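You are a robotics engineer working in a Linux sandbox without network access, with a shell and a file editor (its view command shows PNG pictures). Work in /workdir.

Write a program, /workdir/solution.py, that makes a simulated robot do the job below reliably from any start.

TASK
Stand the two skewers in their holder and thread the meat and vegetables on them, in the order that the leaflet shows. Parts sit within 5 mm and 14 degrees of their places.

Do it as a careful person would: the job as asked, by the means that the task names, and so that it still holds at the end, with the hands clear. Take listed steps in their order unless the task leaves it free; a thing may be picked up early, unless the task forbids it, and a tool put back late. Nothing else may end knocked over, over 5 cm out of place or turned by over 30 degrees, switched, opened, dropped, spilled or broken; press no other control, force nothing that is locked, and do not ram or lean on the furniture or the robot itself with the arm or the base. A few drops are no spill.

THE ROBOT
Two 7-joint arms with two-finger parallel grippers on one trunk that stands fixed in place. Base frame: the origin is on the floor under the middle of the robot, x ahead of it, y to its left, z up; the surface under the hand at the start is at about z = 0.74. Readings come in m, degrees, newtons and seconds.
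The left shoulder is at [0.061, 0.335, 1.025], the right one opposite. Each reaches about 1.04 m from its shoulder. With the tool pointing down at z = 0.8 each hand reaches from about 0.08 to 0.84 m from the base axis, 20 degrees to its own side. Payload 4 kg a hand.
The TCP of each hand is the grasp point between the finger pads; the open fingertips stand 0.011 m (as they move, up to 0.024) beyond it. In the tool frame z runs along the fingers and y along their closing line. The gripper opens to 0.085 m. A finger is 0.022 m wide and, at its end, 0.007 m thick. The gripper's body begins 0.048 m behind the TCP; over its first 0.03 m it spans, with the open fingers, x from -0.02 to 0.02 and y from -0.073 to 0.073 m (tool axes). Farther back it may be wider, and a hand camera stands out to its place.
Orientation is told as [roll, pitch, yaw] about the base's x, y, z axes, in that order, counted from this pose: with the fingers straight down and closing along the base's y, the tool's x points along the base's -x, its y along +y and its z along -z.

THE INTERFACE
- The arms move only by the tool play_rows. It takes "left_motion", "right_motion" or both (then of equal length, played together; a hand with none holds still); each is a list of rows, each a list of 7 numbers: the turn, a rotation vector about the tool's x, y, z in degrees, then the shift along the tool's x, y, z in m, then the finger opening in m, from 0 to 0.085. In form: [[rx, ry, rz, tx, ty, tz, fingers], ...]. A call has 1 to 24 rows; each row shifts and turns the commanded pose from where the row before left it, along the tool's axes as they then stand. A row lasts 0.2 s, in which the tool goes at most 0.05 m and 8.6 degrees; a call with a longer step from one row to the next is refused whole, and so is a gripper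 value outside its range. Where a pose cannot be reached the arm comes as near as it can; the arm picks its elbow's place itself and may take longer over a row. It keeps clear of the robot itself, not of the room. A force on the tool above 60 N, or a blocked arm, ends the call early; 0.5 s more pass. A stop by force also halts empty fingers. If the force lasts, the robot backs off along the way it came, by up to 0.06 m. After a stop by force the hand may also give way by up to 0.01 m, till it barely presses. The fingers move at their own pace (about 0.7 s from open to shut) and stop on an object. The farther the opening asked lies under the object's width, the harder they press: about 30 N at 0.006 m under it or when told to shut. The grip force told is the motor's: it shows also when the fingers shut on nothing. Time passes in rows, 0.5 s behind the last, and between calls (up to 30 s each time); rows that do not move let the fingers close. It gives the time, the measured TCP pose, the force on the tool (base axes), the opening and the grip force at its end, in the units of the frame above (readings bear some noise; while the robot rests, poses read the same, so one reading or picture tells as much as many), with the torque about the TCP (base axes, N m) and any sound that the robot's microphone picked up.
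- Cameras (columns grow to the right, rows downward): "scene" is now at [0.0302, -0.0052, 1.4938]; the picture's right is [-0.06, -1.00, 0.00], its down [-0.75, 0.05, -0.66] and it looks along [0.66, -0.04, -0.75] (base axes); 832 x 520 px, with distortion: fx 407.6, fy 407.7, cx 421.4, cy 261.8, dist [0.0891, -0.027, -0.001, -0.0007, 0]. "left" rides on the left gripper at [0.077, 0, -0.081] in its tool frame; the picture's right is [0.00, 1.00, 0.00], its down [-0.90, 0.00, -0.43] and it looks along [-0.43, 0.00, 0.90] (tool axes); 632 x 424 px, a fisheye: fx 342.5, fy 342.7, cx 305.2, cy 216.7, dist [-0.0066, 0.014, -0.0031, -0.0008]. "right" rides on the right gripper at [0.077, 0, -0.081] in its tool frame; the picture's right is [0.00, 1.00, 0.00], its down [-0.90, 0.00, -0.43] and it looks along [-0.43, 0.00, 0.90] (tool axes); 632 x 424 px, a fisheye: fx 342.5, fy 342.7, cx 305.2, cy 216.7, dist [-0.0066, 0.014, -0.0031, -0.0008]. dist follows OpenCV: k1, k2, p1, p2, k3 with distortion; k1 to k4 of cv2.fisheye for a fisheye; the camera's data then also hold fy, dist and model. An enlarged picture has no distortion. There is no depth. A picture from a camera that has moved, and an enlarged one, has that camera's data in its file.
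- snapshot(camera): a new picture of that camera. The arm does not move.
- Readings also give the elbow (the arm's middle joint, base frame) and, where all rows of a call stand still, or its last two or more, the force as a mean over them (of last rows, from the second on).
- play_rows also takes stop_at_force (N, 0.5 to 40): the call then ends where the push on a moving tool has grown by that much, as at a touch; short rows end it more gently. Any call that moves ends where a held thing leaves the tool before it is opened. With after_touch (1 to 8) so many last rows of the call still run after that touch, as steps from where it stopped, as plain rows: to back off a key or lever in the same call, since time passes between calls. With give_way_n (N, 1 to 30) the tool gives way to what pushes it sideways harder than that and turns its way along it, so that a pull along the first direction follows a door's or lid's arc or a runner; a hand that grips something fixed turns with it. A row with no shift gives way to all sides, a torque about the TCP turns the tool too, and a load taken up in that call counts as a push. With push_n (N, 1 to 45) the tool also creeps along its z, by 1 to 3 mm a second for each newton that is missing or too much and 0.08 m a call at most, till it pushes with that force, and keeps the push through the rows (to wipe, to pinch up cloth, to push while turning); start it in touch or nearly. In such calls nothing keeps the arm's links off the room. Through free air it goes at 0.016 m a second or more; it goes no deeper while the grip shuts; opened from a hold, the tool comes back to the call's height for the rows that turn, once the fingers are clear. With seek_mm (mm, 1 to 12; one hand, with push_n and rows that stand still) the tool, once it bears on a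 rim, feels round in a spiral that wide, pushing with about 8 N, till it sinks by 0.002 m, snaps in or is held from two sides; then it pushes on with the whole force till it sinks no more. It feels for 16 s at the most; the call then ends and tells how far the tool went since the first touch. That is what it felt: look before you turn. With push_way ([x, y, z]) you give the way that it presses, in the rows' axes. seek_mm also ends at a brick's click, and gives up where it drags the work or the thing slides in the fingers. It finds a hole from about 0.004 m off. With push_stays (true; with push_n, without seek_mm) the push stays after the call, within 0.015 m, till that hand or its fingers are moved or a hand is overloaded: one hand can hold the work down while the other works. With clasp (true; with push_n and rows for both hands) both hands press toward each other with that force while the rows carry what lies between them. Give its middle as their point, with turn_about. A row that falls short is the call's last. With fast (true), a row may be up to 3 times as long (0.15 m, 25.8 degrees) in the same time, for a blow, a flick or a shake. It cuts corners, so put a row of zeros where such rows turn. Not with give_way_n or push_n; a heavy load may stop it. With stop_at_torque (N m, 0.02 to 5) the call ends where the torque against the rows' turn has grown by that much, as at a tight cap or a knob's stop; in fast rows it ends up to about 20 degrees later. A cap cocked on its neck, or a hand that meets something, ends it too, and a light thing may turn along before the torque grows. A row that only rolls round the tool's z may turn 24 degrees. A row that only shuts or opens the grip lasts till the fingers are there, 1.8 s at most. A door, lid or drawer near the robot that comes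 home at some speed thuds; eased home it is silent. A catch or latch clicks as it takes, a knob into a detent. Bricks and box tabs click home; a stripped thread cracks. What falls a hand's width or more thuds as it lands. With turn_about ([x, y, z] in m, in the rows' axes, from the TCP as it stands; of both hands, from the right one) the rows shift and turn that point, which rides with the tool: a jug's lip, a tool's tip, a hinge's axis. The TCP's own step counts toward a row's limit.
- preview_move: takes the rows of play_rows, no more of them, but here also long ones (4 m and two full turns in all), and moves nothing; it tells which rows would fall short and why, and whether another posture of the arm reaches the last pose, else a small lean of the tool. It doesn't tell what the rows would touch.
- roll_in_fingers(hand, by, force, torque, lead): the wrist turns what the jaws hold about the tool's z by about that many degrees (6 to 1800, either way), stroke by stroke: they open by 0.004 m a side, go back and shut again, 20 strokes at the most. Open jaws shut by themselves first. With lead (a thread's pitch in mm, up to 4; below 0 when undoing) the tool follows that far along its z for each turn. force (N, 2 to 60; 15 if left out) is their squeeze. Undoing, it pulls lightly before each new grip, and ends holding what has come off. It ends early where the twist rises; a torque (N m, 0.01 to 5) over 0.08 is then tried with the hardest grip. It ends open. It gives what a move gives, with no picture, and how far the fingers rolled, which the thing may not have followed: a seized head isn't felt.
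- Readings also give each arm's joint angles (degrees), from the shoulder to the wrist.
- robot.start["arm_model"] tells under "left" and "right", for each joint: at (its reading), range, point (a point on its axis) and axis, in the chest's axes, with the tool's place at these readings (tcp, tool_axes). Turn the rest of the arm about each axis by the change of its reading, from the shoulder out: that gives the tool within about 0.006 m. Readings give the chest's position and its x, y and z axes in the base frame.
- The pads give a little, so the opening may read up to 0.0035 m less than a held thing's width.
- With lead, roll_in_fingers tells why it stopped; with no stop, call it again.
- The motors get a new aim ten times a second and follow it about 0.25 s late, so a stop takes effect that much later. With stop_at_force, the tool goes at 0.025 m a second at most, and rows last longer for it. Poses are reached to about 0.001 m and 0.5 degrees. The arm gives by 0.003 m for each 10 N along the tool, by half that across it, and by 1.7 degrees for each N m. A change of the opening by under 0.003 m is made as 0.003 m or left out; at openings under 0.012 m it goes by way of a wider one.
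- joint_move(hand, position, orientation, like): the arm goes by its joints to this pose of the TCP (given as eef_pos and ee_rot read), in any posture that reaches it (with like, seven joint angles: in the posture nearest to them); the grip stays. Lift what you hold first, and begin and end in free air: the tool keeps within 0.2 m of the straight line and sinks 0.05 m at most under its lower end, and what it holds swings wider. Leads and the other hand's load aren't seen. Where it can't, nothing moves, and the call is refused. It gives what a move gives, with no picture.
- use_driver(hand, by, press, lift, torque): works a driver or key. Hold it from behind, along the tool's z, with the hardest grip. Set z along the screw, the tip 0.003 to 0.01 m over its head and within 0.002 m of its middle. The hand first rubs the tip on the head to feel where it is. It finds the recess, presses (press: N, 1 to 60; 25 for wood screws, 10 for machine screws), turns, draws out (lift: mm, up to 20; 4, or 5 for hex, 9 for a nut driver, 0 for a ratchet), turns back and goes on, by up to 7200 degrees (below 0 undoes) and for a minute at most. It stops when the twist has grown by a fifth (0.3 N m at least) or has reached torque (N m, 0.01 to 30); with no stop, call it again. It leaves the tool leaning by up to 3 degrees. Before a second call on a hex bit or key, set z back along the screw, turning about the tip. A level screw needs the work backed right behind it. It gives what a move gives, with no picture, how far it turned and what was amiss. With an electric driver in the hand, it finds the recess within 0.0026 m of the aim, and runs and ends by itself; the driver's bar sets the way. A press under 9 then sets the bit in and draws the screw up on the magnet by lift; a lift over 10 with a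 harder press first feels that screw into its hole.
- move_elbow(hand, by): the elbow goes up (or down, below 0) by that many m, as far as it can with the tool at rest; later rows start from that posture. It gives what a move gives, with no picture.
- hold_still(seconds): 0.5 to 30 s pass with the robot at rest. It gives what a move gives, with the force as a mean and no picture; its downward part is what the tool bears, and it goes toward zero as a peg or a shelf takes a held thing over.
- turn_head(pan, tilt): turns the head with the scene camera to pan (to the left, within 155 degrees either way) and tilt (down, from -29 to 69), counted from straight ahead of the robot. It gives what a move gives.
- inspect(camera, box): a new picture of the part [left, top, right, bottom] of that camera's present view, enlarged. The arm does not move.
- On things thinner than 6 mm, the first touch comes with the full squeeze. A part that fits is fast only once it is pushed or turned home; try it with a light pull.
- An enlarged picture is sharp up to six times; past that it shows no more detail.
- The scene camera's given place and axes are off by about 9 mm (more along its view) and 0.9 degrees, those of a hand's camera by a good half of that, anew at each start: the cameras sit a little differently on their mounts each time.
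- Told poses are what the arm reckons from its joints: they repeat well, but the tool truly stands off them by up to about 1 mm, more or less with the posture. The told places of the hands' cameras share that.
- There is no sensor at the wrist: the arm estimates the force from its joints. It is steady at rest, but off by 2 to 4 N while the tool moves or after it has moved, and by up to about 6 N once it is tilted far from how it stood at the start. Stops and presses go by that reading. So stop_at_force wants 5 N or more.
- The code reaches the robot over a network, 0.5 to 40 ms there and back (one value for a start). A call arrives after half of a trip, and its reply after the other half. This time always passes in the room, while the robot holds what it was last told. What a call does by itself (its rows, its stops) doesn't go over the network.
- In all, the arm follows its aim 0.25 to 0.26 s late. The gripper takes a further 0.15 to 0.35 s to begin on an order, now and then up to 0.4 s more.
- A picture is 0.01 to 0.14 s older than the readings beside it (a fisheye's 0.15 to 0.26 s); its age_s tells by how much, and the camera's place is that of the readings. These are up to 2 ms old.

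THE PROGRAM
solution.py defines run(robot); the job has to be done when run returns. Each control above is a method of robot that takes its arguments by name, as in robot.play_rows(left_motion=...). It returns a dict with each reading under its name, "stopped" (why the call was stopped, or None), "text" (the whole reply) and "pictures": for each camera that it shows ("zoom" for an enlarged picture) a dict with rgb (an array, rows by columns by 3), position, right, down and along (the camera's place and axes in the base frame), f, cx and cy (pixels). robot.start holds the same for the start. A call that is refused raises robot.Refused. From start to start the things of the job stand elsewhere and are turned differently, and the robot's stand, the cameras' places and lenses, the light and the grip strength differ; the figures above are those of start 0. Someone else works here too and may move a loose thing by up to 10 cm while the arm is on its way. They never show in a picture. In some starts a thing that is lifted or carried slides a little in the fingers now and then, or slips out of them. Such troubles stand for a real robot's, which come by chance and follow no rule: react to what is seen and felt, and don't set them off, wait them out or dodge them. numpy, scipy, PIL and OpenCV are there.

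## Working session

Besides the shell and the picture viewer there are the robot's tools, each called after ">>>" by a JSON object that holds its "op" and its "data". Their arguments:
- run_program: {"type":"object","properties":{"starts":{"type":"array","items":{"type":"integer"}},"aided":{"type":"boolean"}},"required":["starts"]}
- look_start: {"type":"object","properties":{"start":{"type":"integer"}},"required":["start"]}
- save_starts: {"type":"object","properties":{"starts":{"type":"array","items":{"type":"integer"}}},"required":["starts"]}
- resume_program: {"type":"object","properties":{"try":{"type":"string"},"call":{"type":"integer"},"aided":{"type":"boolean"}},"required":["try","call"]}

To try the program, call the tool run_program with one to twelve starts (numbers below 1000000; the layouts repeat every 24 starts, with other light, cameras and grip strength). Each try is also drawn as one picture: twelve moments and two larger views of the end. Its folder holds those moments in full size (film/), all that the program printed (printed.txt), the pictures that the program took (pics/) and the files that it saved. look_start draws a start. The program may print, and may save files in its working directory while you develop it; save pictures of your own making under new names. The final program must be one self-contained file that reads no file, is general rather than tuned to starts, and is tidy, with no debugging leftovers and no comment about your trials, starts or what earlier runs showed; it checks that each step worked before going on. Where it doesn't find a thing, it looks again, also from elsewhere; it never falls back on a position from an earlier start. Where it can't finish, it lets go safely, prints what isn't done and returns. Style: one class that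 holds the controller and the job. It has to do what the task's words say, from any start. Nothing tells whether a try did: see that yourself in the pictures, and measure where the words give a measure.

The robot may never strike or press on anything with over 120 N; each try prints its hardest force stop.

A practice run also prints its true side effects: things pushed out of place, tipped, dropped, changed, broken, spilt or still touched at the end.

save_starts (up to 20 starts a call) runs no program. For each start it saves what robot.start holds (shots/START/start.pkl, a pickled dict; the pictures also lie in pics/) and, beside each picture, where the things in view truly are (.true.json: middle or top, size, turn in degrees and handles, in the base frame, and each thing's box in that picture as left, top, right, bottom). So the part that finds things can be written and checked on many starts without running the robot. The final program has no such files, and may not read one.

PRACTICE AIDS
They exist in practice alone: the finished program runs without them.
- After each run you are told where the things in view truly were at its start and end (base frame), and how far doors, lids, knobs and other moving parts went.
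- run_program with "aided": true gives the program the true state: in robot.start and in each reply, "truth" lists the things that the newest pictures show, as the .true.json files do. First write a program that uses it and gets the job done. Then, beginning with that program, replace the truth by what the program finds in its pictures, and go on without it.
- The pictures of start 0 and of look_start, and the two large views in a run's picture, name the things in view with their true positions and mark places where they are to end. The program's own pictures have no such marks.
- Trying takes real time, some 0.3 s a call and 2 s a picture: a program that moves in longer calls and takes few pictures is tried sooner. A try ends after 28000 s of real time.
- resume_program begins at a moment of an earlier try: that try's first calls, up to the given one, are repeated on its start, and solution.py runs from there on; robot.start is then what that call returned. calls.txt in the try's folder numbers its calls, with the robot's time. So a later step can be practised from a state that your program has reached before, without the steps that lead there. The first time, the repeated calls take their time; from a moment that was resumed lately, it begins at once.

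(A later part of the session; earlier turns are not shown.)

```bash
cd /workdir && sed -n 420,830p src/core.py
```

```text
        def at(pose, z):
            return shifted(pose, UP * max(0, z - pose[2]))

        yield [start, goal]
        for z in (.86, .94, 1.02):
            if z > goal[2]:
                yield [start, at(goal, z), goal]
            if z > start[2]:
                yield [start, at(start, z), goal]
            if z > max(start[2], goal[2]):
                yield [start, at(start, z), at(goal, z), goal]
        random = np.random.default_rng(0)
        for count in range(detours):
            z = (.9, 1.03)[count % 2]
            via = at((start + goal) / 2, z) + random.normal(0, (.04, .06, .01, 30, 0, 0))
            via[[0, 5]] = min(via[0], .64), random.uniform(0, 65)
            yield [start, at(start, z), via, at(goal, z), goal] if count % 4 > 1 else [start, via, goal]

    def route(self, hand, goal, body, then=(), after=None, detours=4):
        """A free way to a pose from which the arm can go on through some further poses, or None.
        It starts where the arm is, or else where another route ends."""
        start, joints = (after.end, after.joints) if after else (self.pose(hand), self.joints(hand))
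        heights = self.heights(after and after.taken)
        least = min(.01, clearance(heights, start, body) - .001)
        for way in self.ways(hand, start, goal, detours) if clearance(heights, goal, body) > .01 else ():
            if any(clearance(heights, pose, body) < (least if np.linalg.norm((pose - start)[:3]) < .07 else .01)
                   for pose in subdivide(way, .015, 5)):
                continue
            for raising in (False, True):
                steps = self.rehearse(hand, joints, subdivide(way, .3, 40) if raising else way, raising)
                rest = steps and self.rehearse(hand, steps[-1].joints, [goal, *then])
                if rest:
                    return SimpleNamespace(steps=steps[1:], joints=rest[-1].joints, end=rest[-1].pose, taken=None)
        return None

    def move(self, hand, way, touch=None, step=.045):
        """Plays a way. With a touch force it ends at a touch, and tells whether it did."""
        poses = subdivide([self.pose(hand), *way], step, 7.5)
        opening = self.opening[hand]
        rows = [[*Rotation.from_matrix(axes(a).T @ axes(b)).as_rotvec(degrees=True),
                 *((b - a)[:3] @ axes(a)), opening] for a, b in zip(poses, poses[1:])]
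        rows += [[0, 0, 0, 0, 0, 0, opening]] * 2
        for first in range(0, len(rows), 24):
            self.play(hand, rows[first:first + 24], **({'stop_at_force': touch} if touch else {}))
            self.yaw[hand] = poses[min(first + 12, len(poses) - 1)][3]
            self.yaw[hand] = self.pose(hand)[3]
            stopped = self.now['stopped']
            short = stopped or 'out of reach' in self.now['text']
            if hand in self.held and 'left the tool' in (stopped or ''):
                self.fingers(hand, opening)
            if hand in self.held and not self.holding(hand):
                del self.held[hand]
                raise RuntimeError('what the %s hand carried slipped out' % hand)
            if stopped and touch:
                return True
            if short:
                raise RuntimeError('the %s arm fell short: %s' % (hand, stopped or 'out of reach'))
        return False

    def play(self, hand, rows, **options):
        self.now = self.robot.play_rows(**{hand + '_motion': np.array(rows, float).tolist()}, **options)

    def settle(self, hand, goal):
        for _ in range(3):
            error = goal - self.pose(hand)
            if np.abs(error[:2]).max() < .00035 and abs(error[2]) < .001 and np.abs(error[3:]).max() < .6:
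                break
            self.move(hand, [goal])

    def body(self, hand, opening=None):
        points = gripper(self.opening[hand] if opening is None else opening)
        return np.vstack([points, self.held[hand].points]) if hand in self.held else points

    def follow(self, hand, steps):
        """Plays rehearsed steps and tells whether the arm kept to them. The stages are short near a
        wall, and where the wrist is nearly straight and the elbow hard to foresee."""
        stage = []
        for step, following in zip(steps, steps[1:] + [None]):
            if step.swung:
                self.raise_elbow(hand)
            else:
                stage.append(step.pose)
                if following and not following.swung and (
                        len(stage) < 2 or (abs(following.joints[5]) > 20 and self.off_walls(following.elbow, .14))):
                    continue
                self.move(hand, stage)
                stage = []
            elbow = self.kinematics(hand, self.joints(hand))[3]
            astray = elbow - step.elbow
            if (np.linalg.norm(astray) > .025 or np.abs(step.joints - self.joints(hand)).max() > 15
                    or (astray[1] * SIDE[hand] > .005 and not self.off_walls(elbow, .115))):
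                return False
        return True

    def travel(self, hand, goal, then=(), detours=40):
        """Goes to a pose by a free way, planning anew where the arm strays; tells whether it got there."""
        for _ in range(15):
            route = self.route(hand, goal, self.body(hand), then, detours=detours)
            if not route or self.follow(hand, route.steps):
                return bool(route)
        return False

    def go(self, hand, goal, opening=None, then=()):
        """Sets the fingers, if an opening is given, and goes to a pose."""
        if opening is not None and abs(opening - self.opening[hand]) > .0005:
            self.fingers(hand, opening)
        if not self.travel(hand, goal, then):
            self.untwist(hand)
            if not self.travel(hand, goal, then):
                raise RuntimeError('the %s arm has no free way' % hand)

    def raise_elbow(self, hand):
        pose = self.pose(hand)
        top = self.top_elbow(hand, pose[:3] - WRIST * axes(pose)[:, 2])
        elbow = np.array(self.now[hand + '_elbow'])
        if np.linalg.norm(top - elbow) > ELBOW_PLAY:
            self.now = self.robot.move_elbow(hand=hand, by=float(top[2] - elbow[2]))
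        self.raised[hand] = self.joints(hand)

    def parking(self, hand):
        """A pose high up on the hand's own side, out of the scene camera's sight of the table."""
        y = .32 * SIDE[hand] if self.holder is None else self.holder[1] + .43 * SIDE[hand]
        return np.array([.67, y, 1.05, 180, 0, 22])

    def park(self, hand):
        """Takes a hand to its parking pose, with the wrist untwisted and the elbow up."""
        def twisted(joints):
            return joints[5] < 0 or abs(joints[4]) > 85

        goal = self.parking(hand)
        for _ in range(3):
            if np.linalg.norm((self.pose(hand) - goal)[:3]) < .01 and not twisted(self.joints(hand)):
                break
            route = self.route(hand, goal, self.body(hand))
            if not route or twisted(route.joints):
                self.untwist(hand)
            self.go(hand, goal)
            self.raise_elbow(hand)
        self.parked[hand] = self.joints(hand)

    def untwist(self, hand):
        """Straightens the wrist high over the table, where its joints can turn back with the tool at rest."""
        tcp, tool_axes = self.kinematics(hand, STRAIGHT)[:2]
        for turn in (0, -45, 45, -90, 90, -135, 135):
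            goal = make_pose(tcp, tool_axes @ spin(UP, turn), 180)
            if self.travel(hand, goal, detours=12):
                self.raise_elbow(hand)
                orientation = Rotation.from_matrix(tool_axes @ DOWN_AXES).as_euler('xyz', degrees=True)
                self.now = self.robot.joint_move(hand=hand, position=tcp.tolist(), orientation=orientation.tolist(),
                                                 like=STRAIGHT.tolist())
                self.yaw[hand] = 180
                return

    def fingers(self, hand, opening):
        self.opening[hand] = opening
        self.play(hand, [[0, 0, 0, 0, 0, 0, opening]])

    def holding(self, hand):
        return self.now[hand + '_grip_force'] > 1.2 and self.now[hand + '_grip_width'] > .0013

    # ---- Cameras -------------------------------------------------------------------------------

    def carrier(self, camera):
        """Place and axes of what a camera rides on."""
        if camera == 'scene':
            told = self.lenses[camera]
            turned = Rotation.from_matrix(np.transpose([told['right'], told['down'], told['along']]))
            return np.array(told['position']), turned.as_matrix()
        pose = self.pose(camera)
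        return pose[:3], axes(pose)

    def lens(self, camera, picture):
        view = SimpleNamespace(
            camera=camera, rgb=picture['rgb'], carrier=self.carrier(camera), classes=None,
            model=picture.get('model'), dist=np.array(picture.get('dist', ())),
            focal=np.array([picture['f'], picture.get('fy', picture['f'])]),
            centre=np.array([picture['cx'], picture['cy']]))
        self.mount(view)
        return view

    def mount(self, view):
        (place, turned), (offset, leaning) = view.carrier, self.mounts[view.camera]
        view.place, view.axes = place + turned @ offset, turned @ leaning

    def snapshot(self, camera):
        picture = self.robot.snapshot(camera=camera)['pictures'][camera]
        self.lenses[camera] = picture
        return self.lens(camera, picture)

    def zoom(self, camera, points, margin):
        """An enlarged picture of some points and what lies within a margin of them."""
        whole = self.lens(camera, self.lenses[camera])
        around = np.atleast_2d(points)[:, None] + margin * np.vstack([whole.axes.T[:2], -whole.axes.T[:2]])
        pixels = project(whole, around.reshape(-1, 3))
        size = whole.rgb.shape[1::-1]
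        low, high = np.clip(pixels.min(0), 0, size), np.clip(pixels.max(0), 0, size)
        if (high - low).min() < 12:
            raise RuntimeError('a place is out of the %s camera\'s sight' % camera)
        box = [int(value) for value in (*low, *high)]
        return self.lens(camera, self.robot.inspect(camera=camera, box=box)['pictures']['zoom'])

    def classes(self, view):
        if view.classes is None:
            view.classes = classify(view.rgb, self.whites[view.camera])
        return view.classes

    def share(self, view, points, *colours):
        """The share of some points at which a view shows one of some colours."""
        return coloured(sample(view, self.classes(view), points[None], False), *colours).mean()

    def plan_view(self, views, z):
        """The colours that the views show on the map's cells, taken to lie at a height."""
        chart = np.full(MAP.shape[:2], UNSEEN, np.uint8)
        for view in views:
            seen = sample(view, self.classes(view), lifted(MAP, z), False, UNSEEN)
            chart = np.where(chart == UNSEEN, seen, chart)
        return chart

    def balance(self, views, bare):
        """Takes a camera's white from cells where the table is mostly bare."""
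        rgb = np.vstack([sample(view, view.rgb, lifted(MAP, TABLE))[bare] for view in views])
        self.whites[views[0].camera] = np.median(chroma(rgb[rgb.max(1) > 70]), 0) + WHITE_FROM_TABLE

    def calibrate(self, views):
        """Fits the three cameras' mounts so that their rays to the same marks meet."""
        grid = lattice(self.holder[:2] - (.25, .34), self.holder[:2] + (.14, .34), .0006)
        grid = lifted(grid.reshape(-1, len(np.unique(grid[:, 0])), 2), BOARD)
        marks = []
        for view in views:
            flat = sample(view, view.rgb, grid)
            lit = cv2.erode((flat.max(2) > 45).astype(np.uint8), disc(4))
            keys, looks = cv2.SIFT_create(2500, contrastThreshold=.01).detectAndCompute(
                cv2.cvtColor(flat, cv2.COLOR_RGB2GRAY), lit)
            small = [key.size < 12 for key in keys]
            spots = np.float32([key.pt for key in keys])[small]
            points = grid[0, 0] + np.outer(spots[:, 0], grid[0, 1] - grid[0, 0]) \
                + np.outer(spots[:, 1], grid[1, 0] - grid[0, 0])
            marks.append((points, looks[small], (points - view.place) @ view.axes))
        pairs = []
        for i, j in product(range(len(views)), repeat=2):
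            if i < j and views[i].camera != 'scene':
                for best, second in cv2.BFMatcher().knnMatch(marks[i][1], marks[j][1], k=2):
                    a, b = marks[i][0][best.queryIdx], marks[j][0][best.trainIdx]
                    if (best.distance < .75 * second.distance and np.linalg.norm(a - b) < .04
                            and angle(a - views[i].place, b - views[j].place) > 9):
                        pairs.append((i, j, unit(marks[i][2][best.queryIdx]), unit(marks[j][2][best.trainIdx])))
        if len(pairs) < 300:
            raise RuntimeError('too few marks to calibrate the cameras')
        first, second, rays, other_rays = map(np.array, zip(*pairs))
        nominal = dict(self.mounts)

        def misses(changes):
            for (camera, (offset, leaning)), change in zip(nominal.items(), changes.reshape(3, 6)):
                self.mounts[camera] = offset + change[:3] / 1000, leaning @ spin(change[3:], 1)
            for view in views:
                self.mount(view)
            place, turned = np.array([v.place for v in views]), np.array([v.axes for v in views])
            a, b = np.einsum('nij,nj->ni', turned[first], rays), np.einsum('nij,nj->ni', turned[second], other_rays)
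            base = place[second] - place[first]
            lever = np.sqrt((np.cross(base, a) ** 2 + np.cross(base, b) ** 2).sum(1))
            pixels = 340 * (base * np.cross(a, b)).sum(1) / lever
            return np.r_[pixels, changes * np.tile(np.repeat([.02, .2], 3), 3)]

        changes = np.zeros(18)
        for scale in (3, .4):
            changes = least_squares(misses, changes, loss='cauchy', f_scale=scale).x
        if np.median(np.abs(misses(changes))) > 1:
            self.mounts = nominal
            raise RuntimeError('the cameras\' pictures do not agree')

    # ---- The table -----------------------------------------------------------------------------

    def on_holder(self, points):
        """Places given in the holder's frame, whose y runs from the right socket to the left one."""
        return np.asarray(points) @ spin(UP, self.holder[2])[:2, :2].T + self.holder[:2]

    def holder_area(self, low, high):
        return footprint(self.on_holder(list(product(*zip(low, high)))))

    def find_holder(self, views):
        """Matches the plate and its two labels; gives the holder's x, y and yaw."""
        chart = self.plan_view(views, PLATE)
        layers = [coloured(chart, 'plain'), coloured(chart, 'lamb'), coloured(chart, 'yellow', 'chicken')]
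        offsets = np.stack(np.meshgrid(*[np.arange(-70, 71) * CELL] * 2, indexing='ij'), -1)
        best = (0,)
        for yaw in range(-24, 25, 3):
            x, y = np.moveaxis(offsets @ spin(UP, yaw)[:2, :2], -1, 0)
            plate = (np.abs(x) < .04) & (np.abs(y) < .11)
            border = (np.abs(x) < .055) & (np.abs(y) < .125) & ~plate
            labels = [(np.abs(x + .026) < .01) & (np.abs(y - side * SOCKET_OFFSET) < .03) for side in (1, -1)]
            shapes = [plate / plate.sum() - border / border.sum()] + [.5 * l / l.sum() for l in labels]
            score = sum(fftconvolve(layer, shape[::-1, ::-1], 'same') for layer, shape in zip(layers, shapes))
            if score.max() > best[0]:
                best = (score.max(), *MAP.reshape(-1, 2)[score.argmax()], yaw)
        if best[0] < .7:
            raise RuntimeError('the holder is not to be seen')
        return np.array(best[1:])

    def find_socket(self, views, guess):
        """Finds a socket's middle by the circles of its bore and its rim."""
        step = .0002
        offsets = np.stack(np.meshgrid(*[np.arange(-120, 121) * step] * 2, indexing='ij'), -1)
        around = (offsets[..., 0] + 1j * offsets[..., 1])[55:-55, 55:-55]
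        score = 0
        for z, radius in ((RIM - .003, .0077), (RIM, .0113)):
            edges = 0
            for view in views:
                grey = sample(view, view.rgb, lifted(guess + offsets, z)).mean(2, dtype=np.float32)
                along_x, along_y = np.gradient(cv2.GaussianBlur(np.log(grey + 8), (0, 0), 1))
                slope = (along_x + 1j * along_y) * (cv2.erode(grey, disc(4)) > 0)
                edges = edges + slope ** 2 / (np.abs(slope) ** 1.5 + 1e-4)
            ring = np.exp(-((np.abs(around) - radius) / .00025) ** 2 - 2j * np.angle(around))
            score = score + fftconvolve(edges, ring / np.abs(ring).sum(), 'valid').real
        if score.max() < 3 * score.std():
            raise RuntimeError('a socket is not to be seen')
        return guess + (np.array(np.unravel_index(score.argmax(), score.shape)) - 55) * step

    def table_views(self):
        for hand in SIDE:
            self.park(hand)
        halves = [lattice((.47, y, TABLE), (.97, y + .58, TABLE), 1) for y in self.holder[1] + np.array([0, -.58])]
        return [self.zoom('scene', corners, .015) for corners in halves]

    def prepare(self):
        """Finds the holder, then looks at it from many sides to calibrate the cameras."""
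        for hand in SIDE:
            self.raise_elbow(hand)
        for hand in SIDE:
            self.park(hand)
        view = self.snapshot('scene')
        self.balance([view], (MAP[..., 0] > .5) & (np.abs(MAP[..., 1]) < .6))
        self.holder = self.find_holder([view])
        self.now = self.robot.turn_head(pan=float(bearing(self.holder)), tilt=48.)
        self.now = self.robot.hold_still(seconds=.5)
        self.snapshot('scene')
        scene = self.table_views()
        self.balance(scene, (MAP[..., 0] > .5) & (np.abs(MAP[..., 1] - self.holder[1]) < .6))
        self.chart(scene)
        views = []
        for hand, side in SIDE.items():
            for x, y, z, yaw, tilt in TOUR:
                x, y = self.holder[:2] + (x, y * side) + self.random.normal(0, .01 * bool(self.failures), 2)
                goal = np.array([x, y, TABLE + z, 180 + yaw * side, 0, tilt])
                if self.travel(hand, goal, detours=4):
                    views.append(self.snapshot(hand))
            self.park(hand)
        if min(sum(view.camera == hand for view in views) for hand in SIDE) < 5:
            raise RuntimeError('too few views to calibrate the cameras')
        details = [self.zoom('scene', lifted(self.on_holder((-.07, y)), TABLE), .13) for y in (.15, 0, -.15)]
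        self.calibrate(views + details)
        for view in scene:
            self.mount(view)
        bare = cv2.erode(coloured(self.plan_view(scene, TABLE), 'table'), disc(8)) > 0
        for hand in SIDE:
            self.balance([view for view in views if view.camera == hand], bare & self.holder_area((-.22, -.3), (.1, .3)))
        self.holder = self.find_holder(scene)
        sockets = {hand: self.find_socket(views, self.on_holder((0, side * SOCKET_OFFSET)))
                   for hand, side in SIDE.items()}
        line = sockets['left'] - sockets['right']
        if abs(np.linalg.norm(line) - 2 * SOCKET_OFFSET) > .003:
            raise RuntimeError('the sockets were not found at their distance')
        self.holder = np.r_[sockets['right'] + line / 2, bearing(line) - 90]
        self.sockets = sockets

    def chart(self, views):
        """Draws the heights of what stays in its place: boards, rest, holder and leaflet."""
        low, high = self.plan_view(views, TABLE), self.plan_view(views, BOARD)
        bare = opened(coloured(low, 'table'), 6)
        front = MAP[np.argmax(bare.sum(1) > .6 * bare.sum(1).max()), 0, 0]
        table = footprint(places(np.vstack(blobs(bare)[:4]))) & (MAP[..., 0] > front + .015)
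        plate = self.holder_area((-.04, -.11), (.04, .11))
        free = table & ~self.holder_area((-.05, -.12), (.075, .12))
        self.ground = np.full(MAP.shape[:2], TABLE, np.float32)
        for colour in ('plain', 'blue'):
            for outline in blobs(opened(coloured(low, colour) & coloured(high, colour) & free, 7)):
                if cv2.contourArea(outline) * CELL ** 2 > .02 and places(outline)[:, 0].max() < self.holder[0] + .2:
                    self.ground[filled(low.shape, cv2.boxPoints(cv2.minAreaRect(outline))) > 0] = BOARD
        for outline in blobs(opened(closed(coloured(low, 'rest', 'handle'), 4) & free, 8))[:1]:
            corners = places(cv2.boxPoints(cv2.minAreaRect(outline)))
            long, short = sorted((corners[1] - corners[0], corners[2] - corners[1]), key=np.linalg.norm)[::-1]
            if np.linalg.norm(long) > .15:
                self.ground[footprint(corners)] = REST
                for end in (1, -1):
                    bar = [corners.mean(0) + unit(long) * end * a + short * b for a in (.057, .084) for b in (-.5, .5)]
                    self.ground[footprint(bar)] = BARS
        self.ground[plate] = PLATE
        for side in SIDE.values():
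            self.ground[footprint(self.on_holder((0, side * SOCKET_OFFSET)), .0115)] = RIM
        behind = self.holder_area((.08, -.55), (.4, .55)) & (cv2.dilate(self.ground, disc(9)) == TABLE)
        for outline in blobs(opened(closed(opened(coloured(low, 'plain') & behind, 3), 14), 7))[:1]:
            points = places(outline)
            frames = [spin(UP, yaw)[:2, :2] for yaw in range(-20, 21)]
            frame = max(frames, key=lambda frame: np.percentile((points - points.mean(0)) @ frame[:, 0], 2))
            points, (depth, aside) = points @ frame, np.moveaxis(MAP @ frame, -1, 0)
            foot = np.percentile(points[:, 0], 2) - .004
            edge = points[points[:, 0] < foot + .06, 1]
            right, left = min(edge.min(), edge.max() - LEAFLET_WIDTH), edge.max()
            leaflet = (depth > foot) & (aside > right - .005) & (aside < left + .005)
            self.ground[leaflet] = TABLE + np.minimum(.025 + LEAFLET_SLOPE * (depth[leaflet] - foot), .275)
            table &= ~leaflet
        self.pieces, self.skewers = [], []
        return table

    def find_pieces(self, views, table):
        """Adds the loose pieces that the views show to those already known."""
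        z = TABLE + .02
        chart = self.plan_view(views, z)
        eye = views[0].place

        def seen_at(points):
            return np.array([at_height(eye, point - eye, z) for point in points])
```

```bash
cd /workdir && sed -n 830,1240p src/core.py
```

```text
            return np.array([at_height(eye, point - eye, z) for point in points])

        weight = table.astype(np.float32)
        for hand in self.standing:
            weight[footprint(seen_at(lifted(np.tile(self.sockets[hand], (2, 1)), 0) + np.outer(
                [RIM, self.stack_top(hand)], UP)), .026)] = 0
        for kind in FOOD:
            mask = coloured(chart, kind) * weight
            if kind in ('lamb', 'chicken'):
                y = SOCKET_OFFSET * (1 if kind == 'lamb' else -1)
                label = self.on_holder(list(product((-.037, -.015), (y - .031, y + .031))))
                mask[footprint(seen_at(lifted(label, PLATE)))] *= .5
            while True:
                share = cv2.filter2D(mask, -1, disc(8) / np.float32(disc(8).sum()))
                if share.max() < .52:
                    break
                xy = MAP.reshape(-1, 2)[share.argmax()]
                for _ in range(3):
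                    near = mask * footprint(xy, .024)
                    xy = (MAP * near[..., None]).sum((0, 1)) / near.sum()
                mask[footprint(xy, .02) | footprint(MAP.reshape(-1, 2)[share.argmax()], .012)] = 0
                base = min(lookup(self.ground, xy), BARS)
                centre = at_height(eye, lifted(xy, z) - eye, base + FOOD[kind][0][2])
                if all(np.linalg.norm((centre - piece.centre)[:2]) > .022 for piece in self.pieces):
                    self.pieces.append(SimpleNamespace(kind=kind, centre=centre, axes=None))

    def find_skewers(self, views, table):
        """Adds the lying skewers that the views show, by their handles."""
        z = TABLE + .018
        wood = coloured(self.plan_view(views, z), 'handle', 'chicken') & table
        for piece in self.pieces:
            wood[footprint(piece.centre, .027)] = 0
        for hand in self.standing:
            top = at_height(views[0].place, lifted(self.sockets[hand], self.stack_top(hand)) - views[0].place, z)
            wood[footprint([self.sockets[hand], top[:2]], .026)] = 0
        light = np.max([sample(view, view.rgb, lifted(MAP, z)).max(2) for view in views], 0)
        for outline in blobs(opened(wood, 2)):
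            blob = filled(wood.shape, outline) > 0
            blob = opened((blob & (light > .68 * np.percentile(light[blob], 85))).astype(np.uint8), 2) > 0
            if not .0005 < blob.sum() * CELL ** 2 < .0018:
                continue
            middle = lifted(MAP[blob].mean(0), z)
            spread, directions = np.linalg.eigh(np.cov(MAP[blob].T))
            if spread[1] < 2.2 * spread[0] or any(np.linalg.norm(middle - s.middle) < .015 for s in self.skewers):
                continue
            view = max(views, key=lambda v: -np.abs(project(v, middle) / v.rgb.shape[1::-1] - .5).max())
            ways = [spin(UP, turn + flip) @ lifted(directions[:, 1], 0) for turn in range(-8, 9, 2) for flip in (0, 180)]
            strength = [stripe(view, middle + .045 * way, middle + .17 * way, (.004, .0055), .006)[0] for way in ways]
            if max(strength) > .22:
                self.skewers.append(SimpleNamespace(middle=middle, way=ways[np.argmax(strength)]))

    def survey(self, wanted):
        """Maps the table. If the wanted kind of thing isn't seen, the hands look from elsewhere."""
        def look(views):
            self.find_pieces(views, table)
            if len(self.standing) < 2:
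                self.find_skewers(views, table)
            return bool(self.skewers) if wanted == 'skewer' else any(p.kind == wanted for p in self.pieces)

        scene = self.table_views()
        table = self.chart(scene)
        if look(scene):
            return
        for (x, y, tilt), hand in product(((-.02, .17, 50), (-.14, .12, 25), (-.08, .36, 30)), SIDE):
            goal = np.array([self.holder[0] + x, self.holder[1] + y * SIDE[hand], 1, 180 - 25 * SIDE[hand], 0, tilt])
            if self.route(hand, goal, self.body(hand)):
                self.go(hand, goal, OPEN)
                view = self.snapshot(hand)
                self.park(hand)
                if look([view]):
                    return
        raise RuntimeError('no loose %s is to be seen' % wanted)

    def stack_top(self, hand):
        return PLATE + GUARD + sum(2 * FOOD[kind][0][2] for kind in self.threaded[hand])

    def heights(self, without=None, piece_radius=.022):
        """The map with the loose things and the standing skewers on it, widened by a cell."""
        heights = self.ground.copy()

        def draw(points, radius, top):
            np.maximum(heights, top, out=heights, where=footprint(points, radius))

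        for piece in self.pieces:
            if piece is not without:
                draw(piece.centre, piece_radius, piece.centre[2] + .02)
        for skewer in self.skewers:
            if skewer is not without:
                start = skewer.middle - skewer.way * HANDLE / 2
                draw([start, start + skewer.way * GUARD], .012, start[2] + .013)
                draw([start, start + skewer.way * LENGTH], .006, start[2] + .005)
        for hand in self.occupied:
            draw(self.sockets[hand], .026, self.stack_top(hand) + .03 * (hand in self.unchecked) + .01)
            draw(self.sockets[hand], .017, TIP + .003)
        return cv2.dilate(heights, disc(1))

    # ---- A close look --------------------------------------------------------------------------

    def viewpoints(self, hand, point, offsets):
        """Takes the hand's camera to those offsets from a point that it can reach, one by one."""
        yaw = self.easy_yaw(hand, point)
        for offset in offsets:
            ahead, aside, up = offset @ spin(UP, yaw - 180)
            aimed = (np.degrees(np.arctan2(aside, up)), np.degrees(np.arctan2(-ahead, np.hypot(aside, up))) + 9)
            level = (0, np.degrees(np.arctan2(-ahead, up)) + 22)
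            for distance, lean in product((1, 1.35, 1.7), (aimed, level)):
                goal = np.r_[0, 0, 0, yaw, lean]
                goal[:3] = point + offset * distance - axes(goal) @ self.mounts[hand][0]
                line = np.linspace(point, point + offset * distance, 60)
                hidden = any(((np.linalg.norm(line[:, :2] - self.sockets[socket], axis=1) < .03)
                              & (line[:, 2] < self.stack_top(socket) + .02))[6:].any() for socket in self.standing)
                if not hidden and self.comfortable(hand, goal) and self.route(hand, goal, self.body(hand, OPEN)):
                    self.go(hand, goal, OPEN)
                    yield
                    break

    def silhouette(self, view, colours, points, radius, darkest=0):
        """The outline of the largest patch of some colours within a radius of some points."""
        scale = view.focal[0] / ((np.mean(points, 0) - view.place) @ view.axes[:, 2])
        around = np.asarray(points)[:, None] + radius * np.array(
            [view.axes @ spin(UP, turn)[:, 0] for turn in range(0, 360, 15)])
        within = filled(view.rgb.shape[:2], project(view, around.reshape(-1, 3)))
        mask = coloured(self.classes(view), *colours) & within
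        if mask.any():
            light = view.rgb.max(2)
            mask &= light > darkest * np.percentile(light[mask > 0], 85)
        found = blobs(closed(opened(mask, .0006 * scale), .001 * scale))
        if not found or cv2.contourArea(found[0]) < .00022 * scale ** 2:
            raise RuntimeError('the %s is not where it was' % colours[0])
        return SimpleNamespace(view=view, outline=found[0], within=within, scale=scale)

    def sight(self, view, kind, centre, radius):
        """A piece's silhouette, with the outline of its slot if that is to be seen."""
        seen = self.silhouette(view, (kind, SHADED.get(kind, kind)), [centre], radius)
        mm = seen.scale / 1000
        light = cv2.GaussianBlur(view.rgb.max(2), (0, 0), .8)
        shade = light / (cv2.medianBlur(light, 2 * min(int(5 * mm), 120) + 1) + 1.)
        through = coloured(self.classes(view), 'table', 'plain', 'blue') & (shade < .95)
        dark = ((shade < .66) | through) & cv2.erode(filled(light.shape, seen.outline), disc(.7 * mm))
        seen.slot, best = None, .6
        for outline in blobs(opened(dark, .25 * mm)):
            area = cv2.contourArea(outline) / mm ** 2
            if 4 < area < 42 and max(cv2.minAreaRect(outline)[1]) < 10 * mm:
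                hull = filled(light.shape, outline) > 0
                score = min(area, 15) * (area * mm ** 2 / hull.sum()) ** 3 * (.66 - np.percentile(shade[hull], 25))
                score /= 1 + (np.linalg.norm(outline.mean(0) - project(view, centre)) / (20 * mm)) ** 4
                if score > best:
                    seen.slot, best = outline, score
        return seen

    @staticmethod
    def fit_piece(kind, sights, centre, guesses, stiffness=0):
        """Fits a piece's middle and axes to its outlines, which may all fall a little short;
        stiffness holds them near the guess."""
        sides = [(s.view.place, tangents(s.view, s.outline, 32, s.within)) for s in sights]
        slots = [(s.view.place, tangents(s.view, s.slot, 16)) for s in sights if s.slot is not None]
        normals = np.vstack([plane for _, plane in sides])

        def misses(change, guess):
            middle, turned, short = centre + change[:3] / 1000, guess @ spin(change[3:6], 3), change[6]
            errors = [(gaps(sides, middle) + extent(kind, normals @ turned) - short / 1000) / .0006,
                      change[:6] * stiffness, [short]]
            for place, planes in slots:
                mouth = middle + turned[:, 2] * FOOD[kind][0][2] * np.sign((place - middle) @ turned[:, 2])
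                errors.append((planes @ (mouth - place) + np.abs(planes @ turned[:, :2]) @ SLOT) / .0002)
            return np.concatenate(errors)

        fits = [(least_squares(misses, np.zeros(7), args=(guess,), loss='cauchy', max_nfev=60), guess)
                for guess in guesses]
        fit, guess = min(fits, key=lambda pair: pair[0].cost)
        turned = guess @ spin(fit.x[3:6], 3)
        return centre + fit.x[:3] / 1000, turned * (1, -1, -1) if turned[2, 2] < 0 else turned

    def examine(self, piece):
        """Looks at a piece from two sides or more, till its slot shows, and fits its pose."""
        hands = sorted(SIDE, key=lambda hand: -SIDE[hand] * (piece.centre[1] - self.holder[1]))
        sights = []
        for hand in hands:
            turned = spin(UP, self.easy_yaw(hand, piece.centre) - 180 + self.random.normal(0, 20) * bool(self.failures))
            offsets = [turned @ (x, y, .17) for x, y in ((-.03, .08), (-.03, -.08), (-.13, 0), (.09, 0), (-.1, .12),
                                                         (-.1, -.12), (.05, .11), (.05, -.11))]
            for _ in self.viewpoints(hand, piece.centre, offsets):
                sights.append(self.sight(self.zoom(hand, piece.centre, .04), piece.kind, piece.centre, .031))
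                if len(sights) > 1 and any(seen.slot is not None for seen in sights):
                    return self.locate(piece, sights)
            self.park(hand)
        raise RuntimeError('the slot of the %s is not to be seen' % piece.kind)

    def locate(self, piece, sights):
        depth = FOOD[piece.kind][0][2]
        centre = crossing([s.view.place for s in sights],
                          [ray(s.view, (s.outline.min(0) + s.outline.max(0)) / 2) for s in sights])
        best = max((s for s in sights if s.slot is not None), key=lambda s: cv2.contourArea(s.slot))
        line = ray(best.view, best.slot.mean(0))
        aside = best.view.place + line * ((centre - best.view.place) @ line) - centre
        hole = unit(aside - line * np.sqrt(max(depth ** 2 - aside @ aside, (depth / 5) ** 2)))
        tipped = Rotation.align_vectors([hole], [UP])[0].as_matrix()
        centre, turned = self.fit_piece(piece.kind, sights, centre, [tipped @ spin(UP, a) for a in (0, 45, 90, 135)])
        sights = [self.sight(s.view, piece.kind, centre, .023) for s in sights]
        centre, turned = self.fit_piece(piece.kind, sights, centre, [turned])
        if np.linalg.norm(centre - piece.centre) > .025:
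            raise RuntimeError('the %s has moved' % piece.kind)
        self.set_pose(piece, centre, turned)

    def set_pose(self, piece, centre, turned):
        """Notes a piece's pose; one that lies flat is put exactly on its support."""
        depth = FOOD[piece.kind][0][2]
        levels = np.unique(self.ground[footprint(centre, .012)])
        level = levels[np.abs(levels + depth - centre[2]).argmin()]
        piece.flat = angle(turned[:, 2], UP) < 7 and abs(level + depth - centre[2]) < .0045
        if piece.flat:
            centre = lifted((centre + turned[:, 2] * depth)[:2], level + depth)
            turned = spin(UP, bearing(turned[:, 0]))
        piece.centre, piece.axes = centre, turned

    # ---- Taking and putting down ---------------------------------------------------------------

    @staticmethod
    def approach(pose):
        """The steepest way up that is square to the fingers' closing line."""
        closing = axes(pose)[:, 1]
        return unit(UP - closing * closing[2])

    def hover(self, pose):
        return shifted(pose, self.approach(pose) * HOVER)

    def grasp(self, hand, piece, angles, heights, aside=0.):
        """The pose that has a piece between the pads and clears the map, or None if the arm can't
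        have it. The hold is how far within the pads' edges the piece's middle then lies."""
        pose = np.r_[piece.centre, near_turn(angles[0], self.easy_yaw(hand, piece.centre)), angles[1:]]
        tool = axes(pose)
        width = 2 * extent(piece.kind, tool[:, 1] @ piece.axes)
        pose[:3] += tool[:, 0] * aside - tool[:, 2] * (fingertip(width) - .011)
        if not self.comfortable(hand, pose):
            return None
        body, way = gripper(width + .009, width), self.approach(pose)
        for _ in range(4):
            short = .002 - clearance(heights, pose, body)
            if short < .0002:
                x, _, z = (piece.centre - pose[:3]) @ tool
                return SimpleNamespace(hand=hand, pose=pose, width=width, opening=width + .009,
                                       hold=min(fingertip(width) - z, PAD - abs(x)))
            pose[:3] += way * min(short, .02) / way[2]
        return None

    def dip(self, hand, pose, body, after=None, taken=None):
        """A route over a pose, down to it and up again, or None."""
        route = self.route(hand, self.hover(pose), body, [pose, self.hover(pose)], after, 4 + 2 * min(self.failures, 6))
        if route:
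            route.taken = taken
        return route

    def threading_grasp(self, hand, piece, heights):
        grasps = [self.grasp(hand, piece, (bearing(piece.axes[:, 0]) + flip, 0, THREAD_TILT), heights)
                  for flip in (0, 180)]
        grasps = [grasp for grasp in grasps if grasp and grasp.hold > .0028
                  and -140 < (grasp.pose[3] - 180) * SIDE[hand] < 50]
        return min(grasps, key=lambda grasp: abs(grasp.pose[3] - 180 + 70 * SIDE[hand]), default=None)

    def can_thread(self, piece, grasp, after=None):
        """Whether the arm can take a piece by a grasp and lead it down its skewer."""
        hand, body = grasp.hand, gripper(grasp.opening)
        route = self.dip(hand, grasp.pose, body, after, piece)
        top, seat = (self.threading_pose(hand, lifted(self.sockets[hand], z)) for z in (TIP + .05, PLATE + GUARD + .02))
        return route and self.route(hand, top, np.vstack([body, self.carried(piece, grasp.pose)]), [seat], route)

    def moving_grasps(self, hand, piece, heights):
        """Grasps by which to move a piece, the surest first, and last those after which it cannot be put
        down flat. A square piece that is taken askew turns flat against the pads."""
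        square = piece.kind != 'tomato'
        grasps = []
        for askew in (0, 15, -15, 30, -30, 45):
            turned = piece.axes @ spin(UP, askew)
            for line, sign, tilt, aside in product(turned.T[:2 if askew else 3], (1, -1),
                                                   (-25, -12, 0, 15, 30, 45, 60, 68), (0, .005, -.005)):
                roll = np.degrees(np.arcsin(np.clip(sign * line[2], -1, 1)))
                angles = np.array([bearing(sign * line) - 90, roll, tilt])
                grasp = self.grasp(hand, piece, angles, heights, aside) if abs(roll) < 38 else None
                if grasp and grasp.hold > -.001:
                    x, y, z = piece.axes[:, 2] @ axes(grasp.pose)
                    upright = (np.degrees(np.arctan2(x, -z)) + 68) % 180 - 68
                    lean = abs(upright - np.clip(upright, -20, 65))
                    righting = lean < 13 and abs(y) < .5
                    grasp.put_tilt = np.clip(upright if righting else tilt, -20, 65)
                    grasp.turned = turned if square and askew != 45 else piece.axes
                    grasp.cost = (abs(tilt - 15) / 40 + abs(roll) / 20 + (lean / 8 if righting else 6)
                                  + abs(aside) / .005 + abs(askew) / 10 * square
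                                  + max(0, .006 - grasp.hold) / .0012 + self.random.random() * self.failures)
                    grasps.append(grasp)
        return sorted(grasps, key=lambda grasp: grasp.cost)

    def in_the_way(self):
        """The cells that are to be kept free of pieces: round the holder and the skewers' blades."""
        area = self.holder_area((-.08, -.15), (.3, .15))
        for skewer in self.skewers:
            area |= footprint(skewer.middle + skewer.way * (GRIP_AT - HANDLE / 2), .058)
        return area

    def front(self, hand):
        """The place from which a hand best takes pieces for threading."""
        return self.on_holder((-.07, .22 * SIDE[hand]))

    def stagings(self, hand, piece, ready):
        """Free, level places and turns for a piece, from a hand's front outward. If they are to be
        ready, only those at which that hand has a grasp for threading."""
        heights = self.heights(piece)
        level = cv2.dilate(heights, disc(17)) == cv2.erode(heights, disc(17))
        level &= (heights <= BOARD) & (cv2.dilate(self.in_the_way().astype(np.uint8), disc(6)) == 0)
        spots = self.on_holder(lattice((-.17, -.4), (.07, .4), .02))
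        spots = sorted(spots[lookup(level, spots)], key=lambda spot: np.linalg.norm(spot - self.front(hand)))
        for spot, turn in product(spots, (70, 45, 95, 20) if ready else (70, 10, 130)):
            centre = lifted(spot, lookup(heights, spot) + FOOD[piece.kind][0][2])
            turned = spin(UP, 180 - turn * SIDE[hand])
            about = [SimpleNamespace(kind=piece.kind, axes=turned, centre=centre + (x, y, 0))
                     for x, y in product((.01, -.01), repeat=2)]
            grasps = [self.threading_grasp(hand, nearby, heights) for nearby in about] if ready else [None]
            if all(grasps) or not ready:
                yield SimpleNamespace(centre=centre, axes=turned, grasp=grasps[0])

    def put_poses(self, grasp, piece, staged, heights):
        """The poses at which a grasped piece stands just over a staging place."""
        tool = axes(grasp.pose)
        level = axes(np.r_[0, 0, 0, 0, 0, grasp.put_tilt])
        turned = level @ tool.T @ grasp.turned
        for flip in (0, 180):
            yaw = bearing(staged.axes[:, 0]) - bearing(turned[:, 0]) + flip
            pose = np.r_[staged.centre, near_turn(yaw, self.easy_yaw(grasp.hand, staged.centre)), 0, grasp.put_tilt]
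            pose[:3] -= axes(pose) @ ((piece.centre - grasp.pose[:3]) @ tool)
            pose[2] += extent(piece.kind, turned[2]) - FOOD[piece.kind][0][2] + .0012
            if self.comfortable(grasp.hand, pose):
                short = .0015 - clearance(heights, pose, gripper(grasp.opening, grasp.width))
                if short < .005:
                    yield shifted(pose, UP * max(short, 0))

    def carried(self, piece, pose):
        return (piece.centre - pose[:3]) @ axes(pose) + lattice((-.016,) * 3, (.016,) * 3, .016)

    def plan_move(self, piece, taker, ready):
        """A grasp and a pose at which to put a piece down near a hand's front, or None. If it is to be
        ready, that hand can thread it from there."""
        stagings = list(self.stagings(taker, piece, ready))
        stagings = stagings[self.random.integers(min(len(stagings) // 3, 5 * self.failures) + 1):]
        parked = SimpleNamespace(end=self.parking(taker), joints=self.parked[taker], taken=piece)
        verdicts = {}
        for radius in (.022, .012):
            heights = self.heights(piece, radius)
            grasps = [grasp for hand in SIDE for grasp in self.moving_grasps(hand, piece, heights)[:25]]
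            for grasp in sorted(grasps, key=lambda grasp: grasp.cost + (grasp.hand != taker)):
                body = gripper(grasp.opening)
                route = self.dip(grasp.hand, grasp.pose, body, taken=piece)
                body = np.vstack([body, self.carried(piece, grasp.pose)])
                poses = ((index, pose) for index, staged in enumerate(stagings) if verdicts.get(index, True)
                         for pose in self.put_poses(grasp, piece, staged, heights))
                for index, pose in islice(poses, 0, (10 if ready else 60) * bool(route), 1 if ready else 4):
                    if self.dip(grasp.hand, pose, body, route):
                        verdicts[index] = not ready or self.can_thread(piece, stagings[index].grasp, parked)
                        if verdicts[index]:
                            return grasp, pose
        return None

    def pinch(self, hand, piece):
        """Shuts the fingers on a piece gently, yet firmly enough that the jaws don't hunt."""
        closing = axes(self.pose(hand))[:, 1] @ piece.axes
        width = 2 * FOOD[piece.kind][0][np.abs(closing).argmax()]
        for under in (.0045, .0075, .0105):
            for _ in range(2):
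                self.fingers(hand, width - under)
                if self.now[hand + '_grip_force'] < PINCH:
                    break
            else:
                return
        raise RuntimeError('the %s hand found nothing to hold' % hand)

    def take(self, piece, grasp):
        """Goes over a piece, makes sure that it is still there, goes down and pinches it."""
        hand = grasp.hand
        self.park(OTHER[hand])
        self.go(hand, self.hover(grasp.pose), grasp.opening, [grasp.pose])
        seen = self.sight(self.zoom(hand, piece.centre, .035), piece.kind, piece.centre, .028)
        centre, turned = self.fit_piece(piece.kind, [seen], piece.centre, [piece.axes], 1.2)
        line = unit(centre - seen.view.place)
        shift = centre - piece.centre
        shift -= line * shift[2] / line[2]
        if np.linalg.norm(shift) > .005 or abs(turned[:, 0] @ piece.axes[:, 0]) < .97:
            raise RuntimeError('the %s has moved' % piece.kind)
        piece.centre, grasp.pose = piece.centre + shift, shifted(grasp.pose, shift)
        if self.move(hand, [grasp.pose], touch=9) and self.pose(hand)[2] > grasp.pose[2] + .003:
            raise RuntimeError('the fingers met something on their way to the %s' % piece.kind)
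        self.pinch(hand, piece)
        self.held[hand] = SimpleNamespace(home=self.pose(hand), opening=grasp.opening,
                                          points=self.carried(piece, grasp.pose))
        self.pieces = [other for other in self.pieces if other is not piece]

    def put(self, hand, pose):
        """Sets down what a hand holds and rises from it."""
        self.go(hand, self.hover(pose), then=[pose])
        for _ in range(2):
            if not self.move(hand, [pose], touch=5.5) or self.pose(hand)[2] < pose[2] + .008:
                break
        self.fingers(hand, self.held.pop(hand).opening + .003)
        self.move(hand, [self.hover(self.pose(hand))])

    def relocate(self, piece, taker):
        """Lays a piece so that it can be threaded. Failing that, it gets the piece into the open, or
        else makes room round it or at the taker's front."""
        def distance(other, place):
            return np.linalg.norm(other.centre[:2] - place[:2])

        plan = ready = self.plan_move(piece, taker, True)
        if not ready:
            plan, front = self.plan_move(piece, taker, False), self.front(taker)
```

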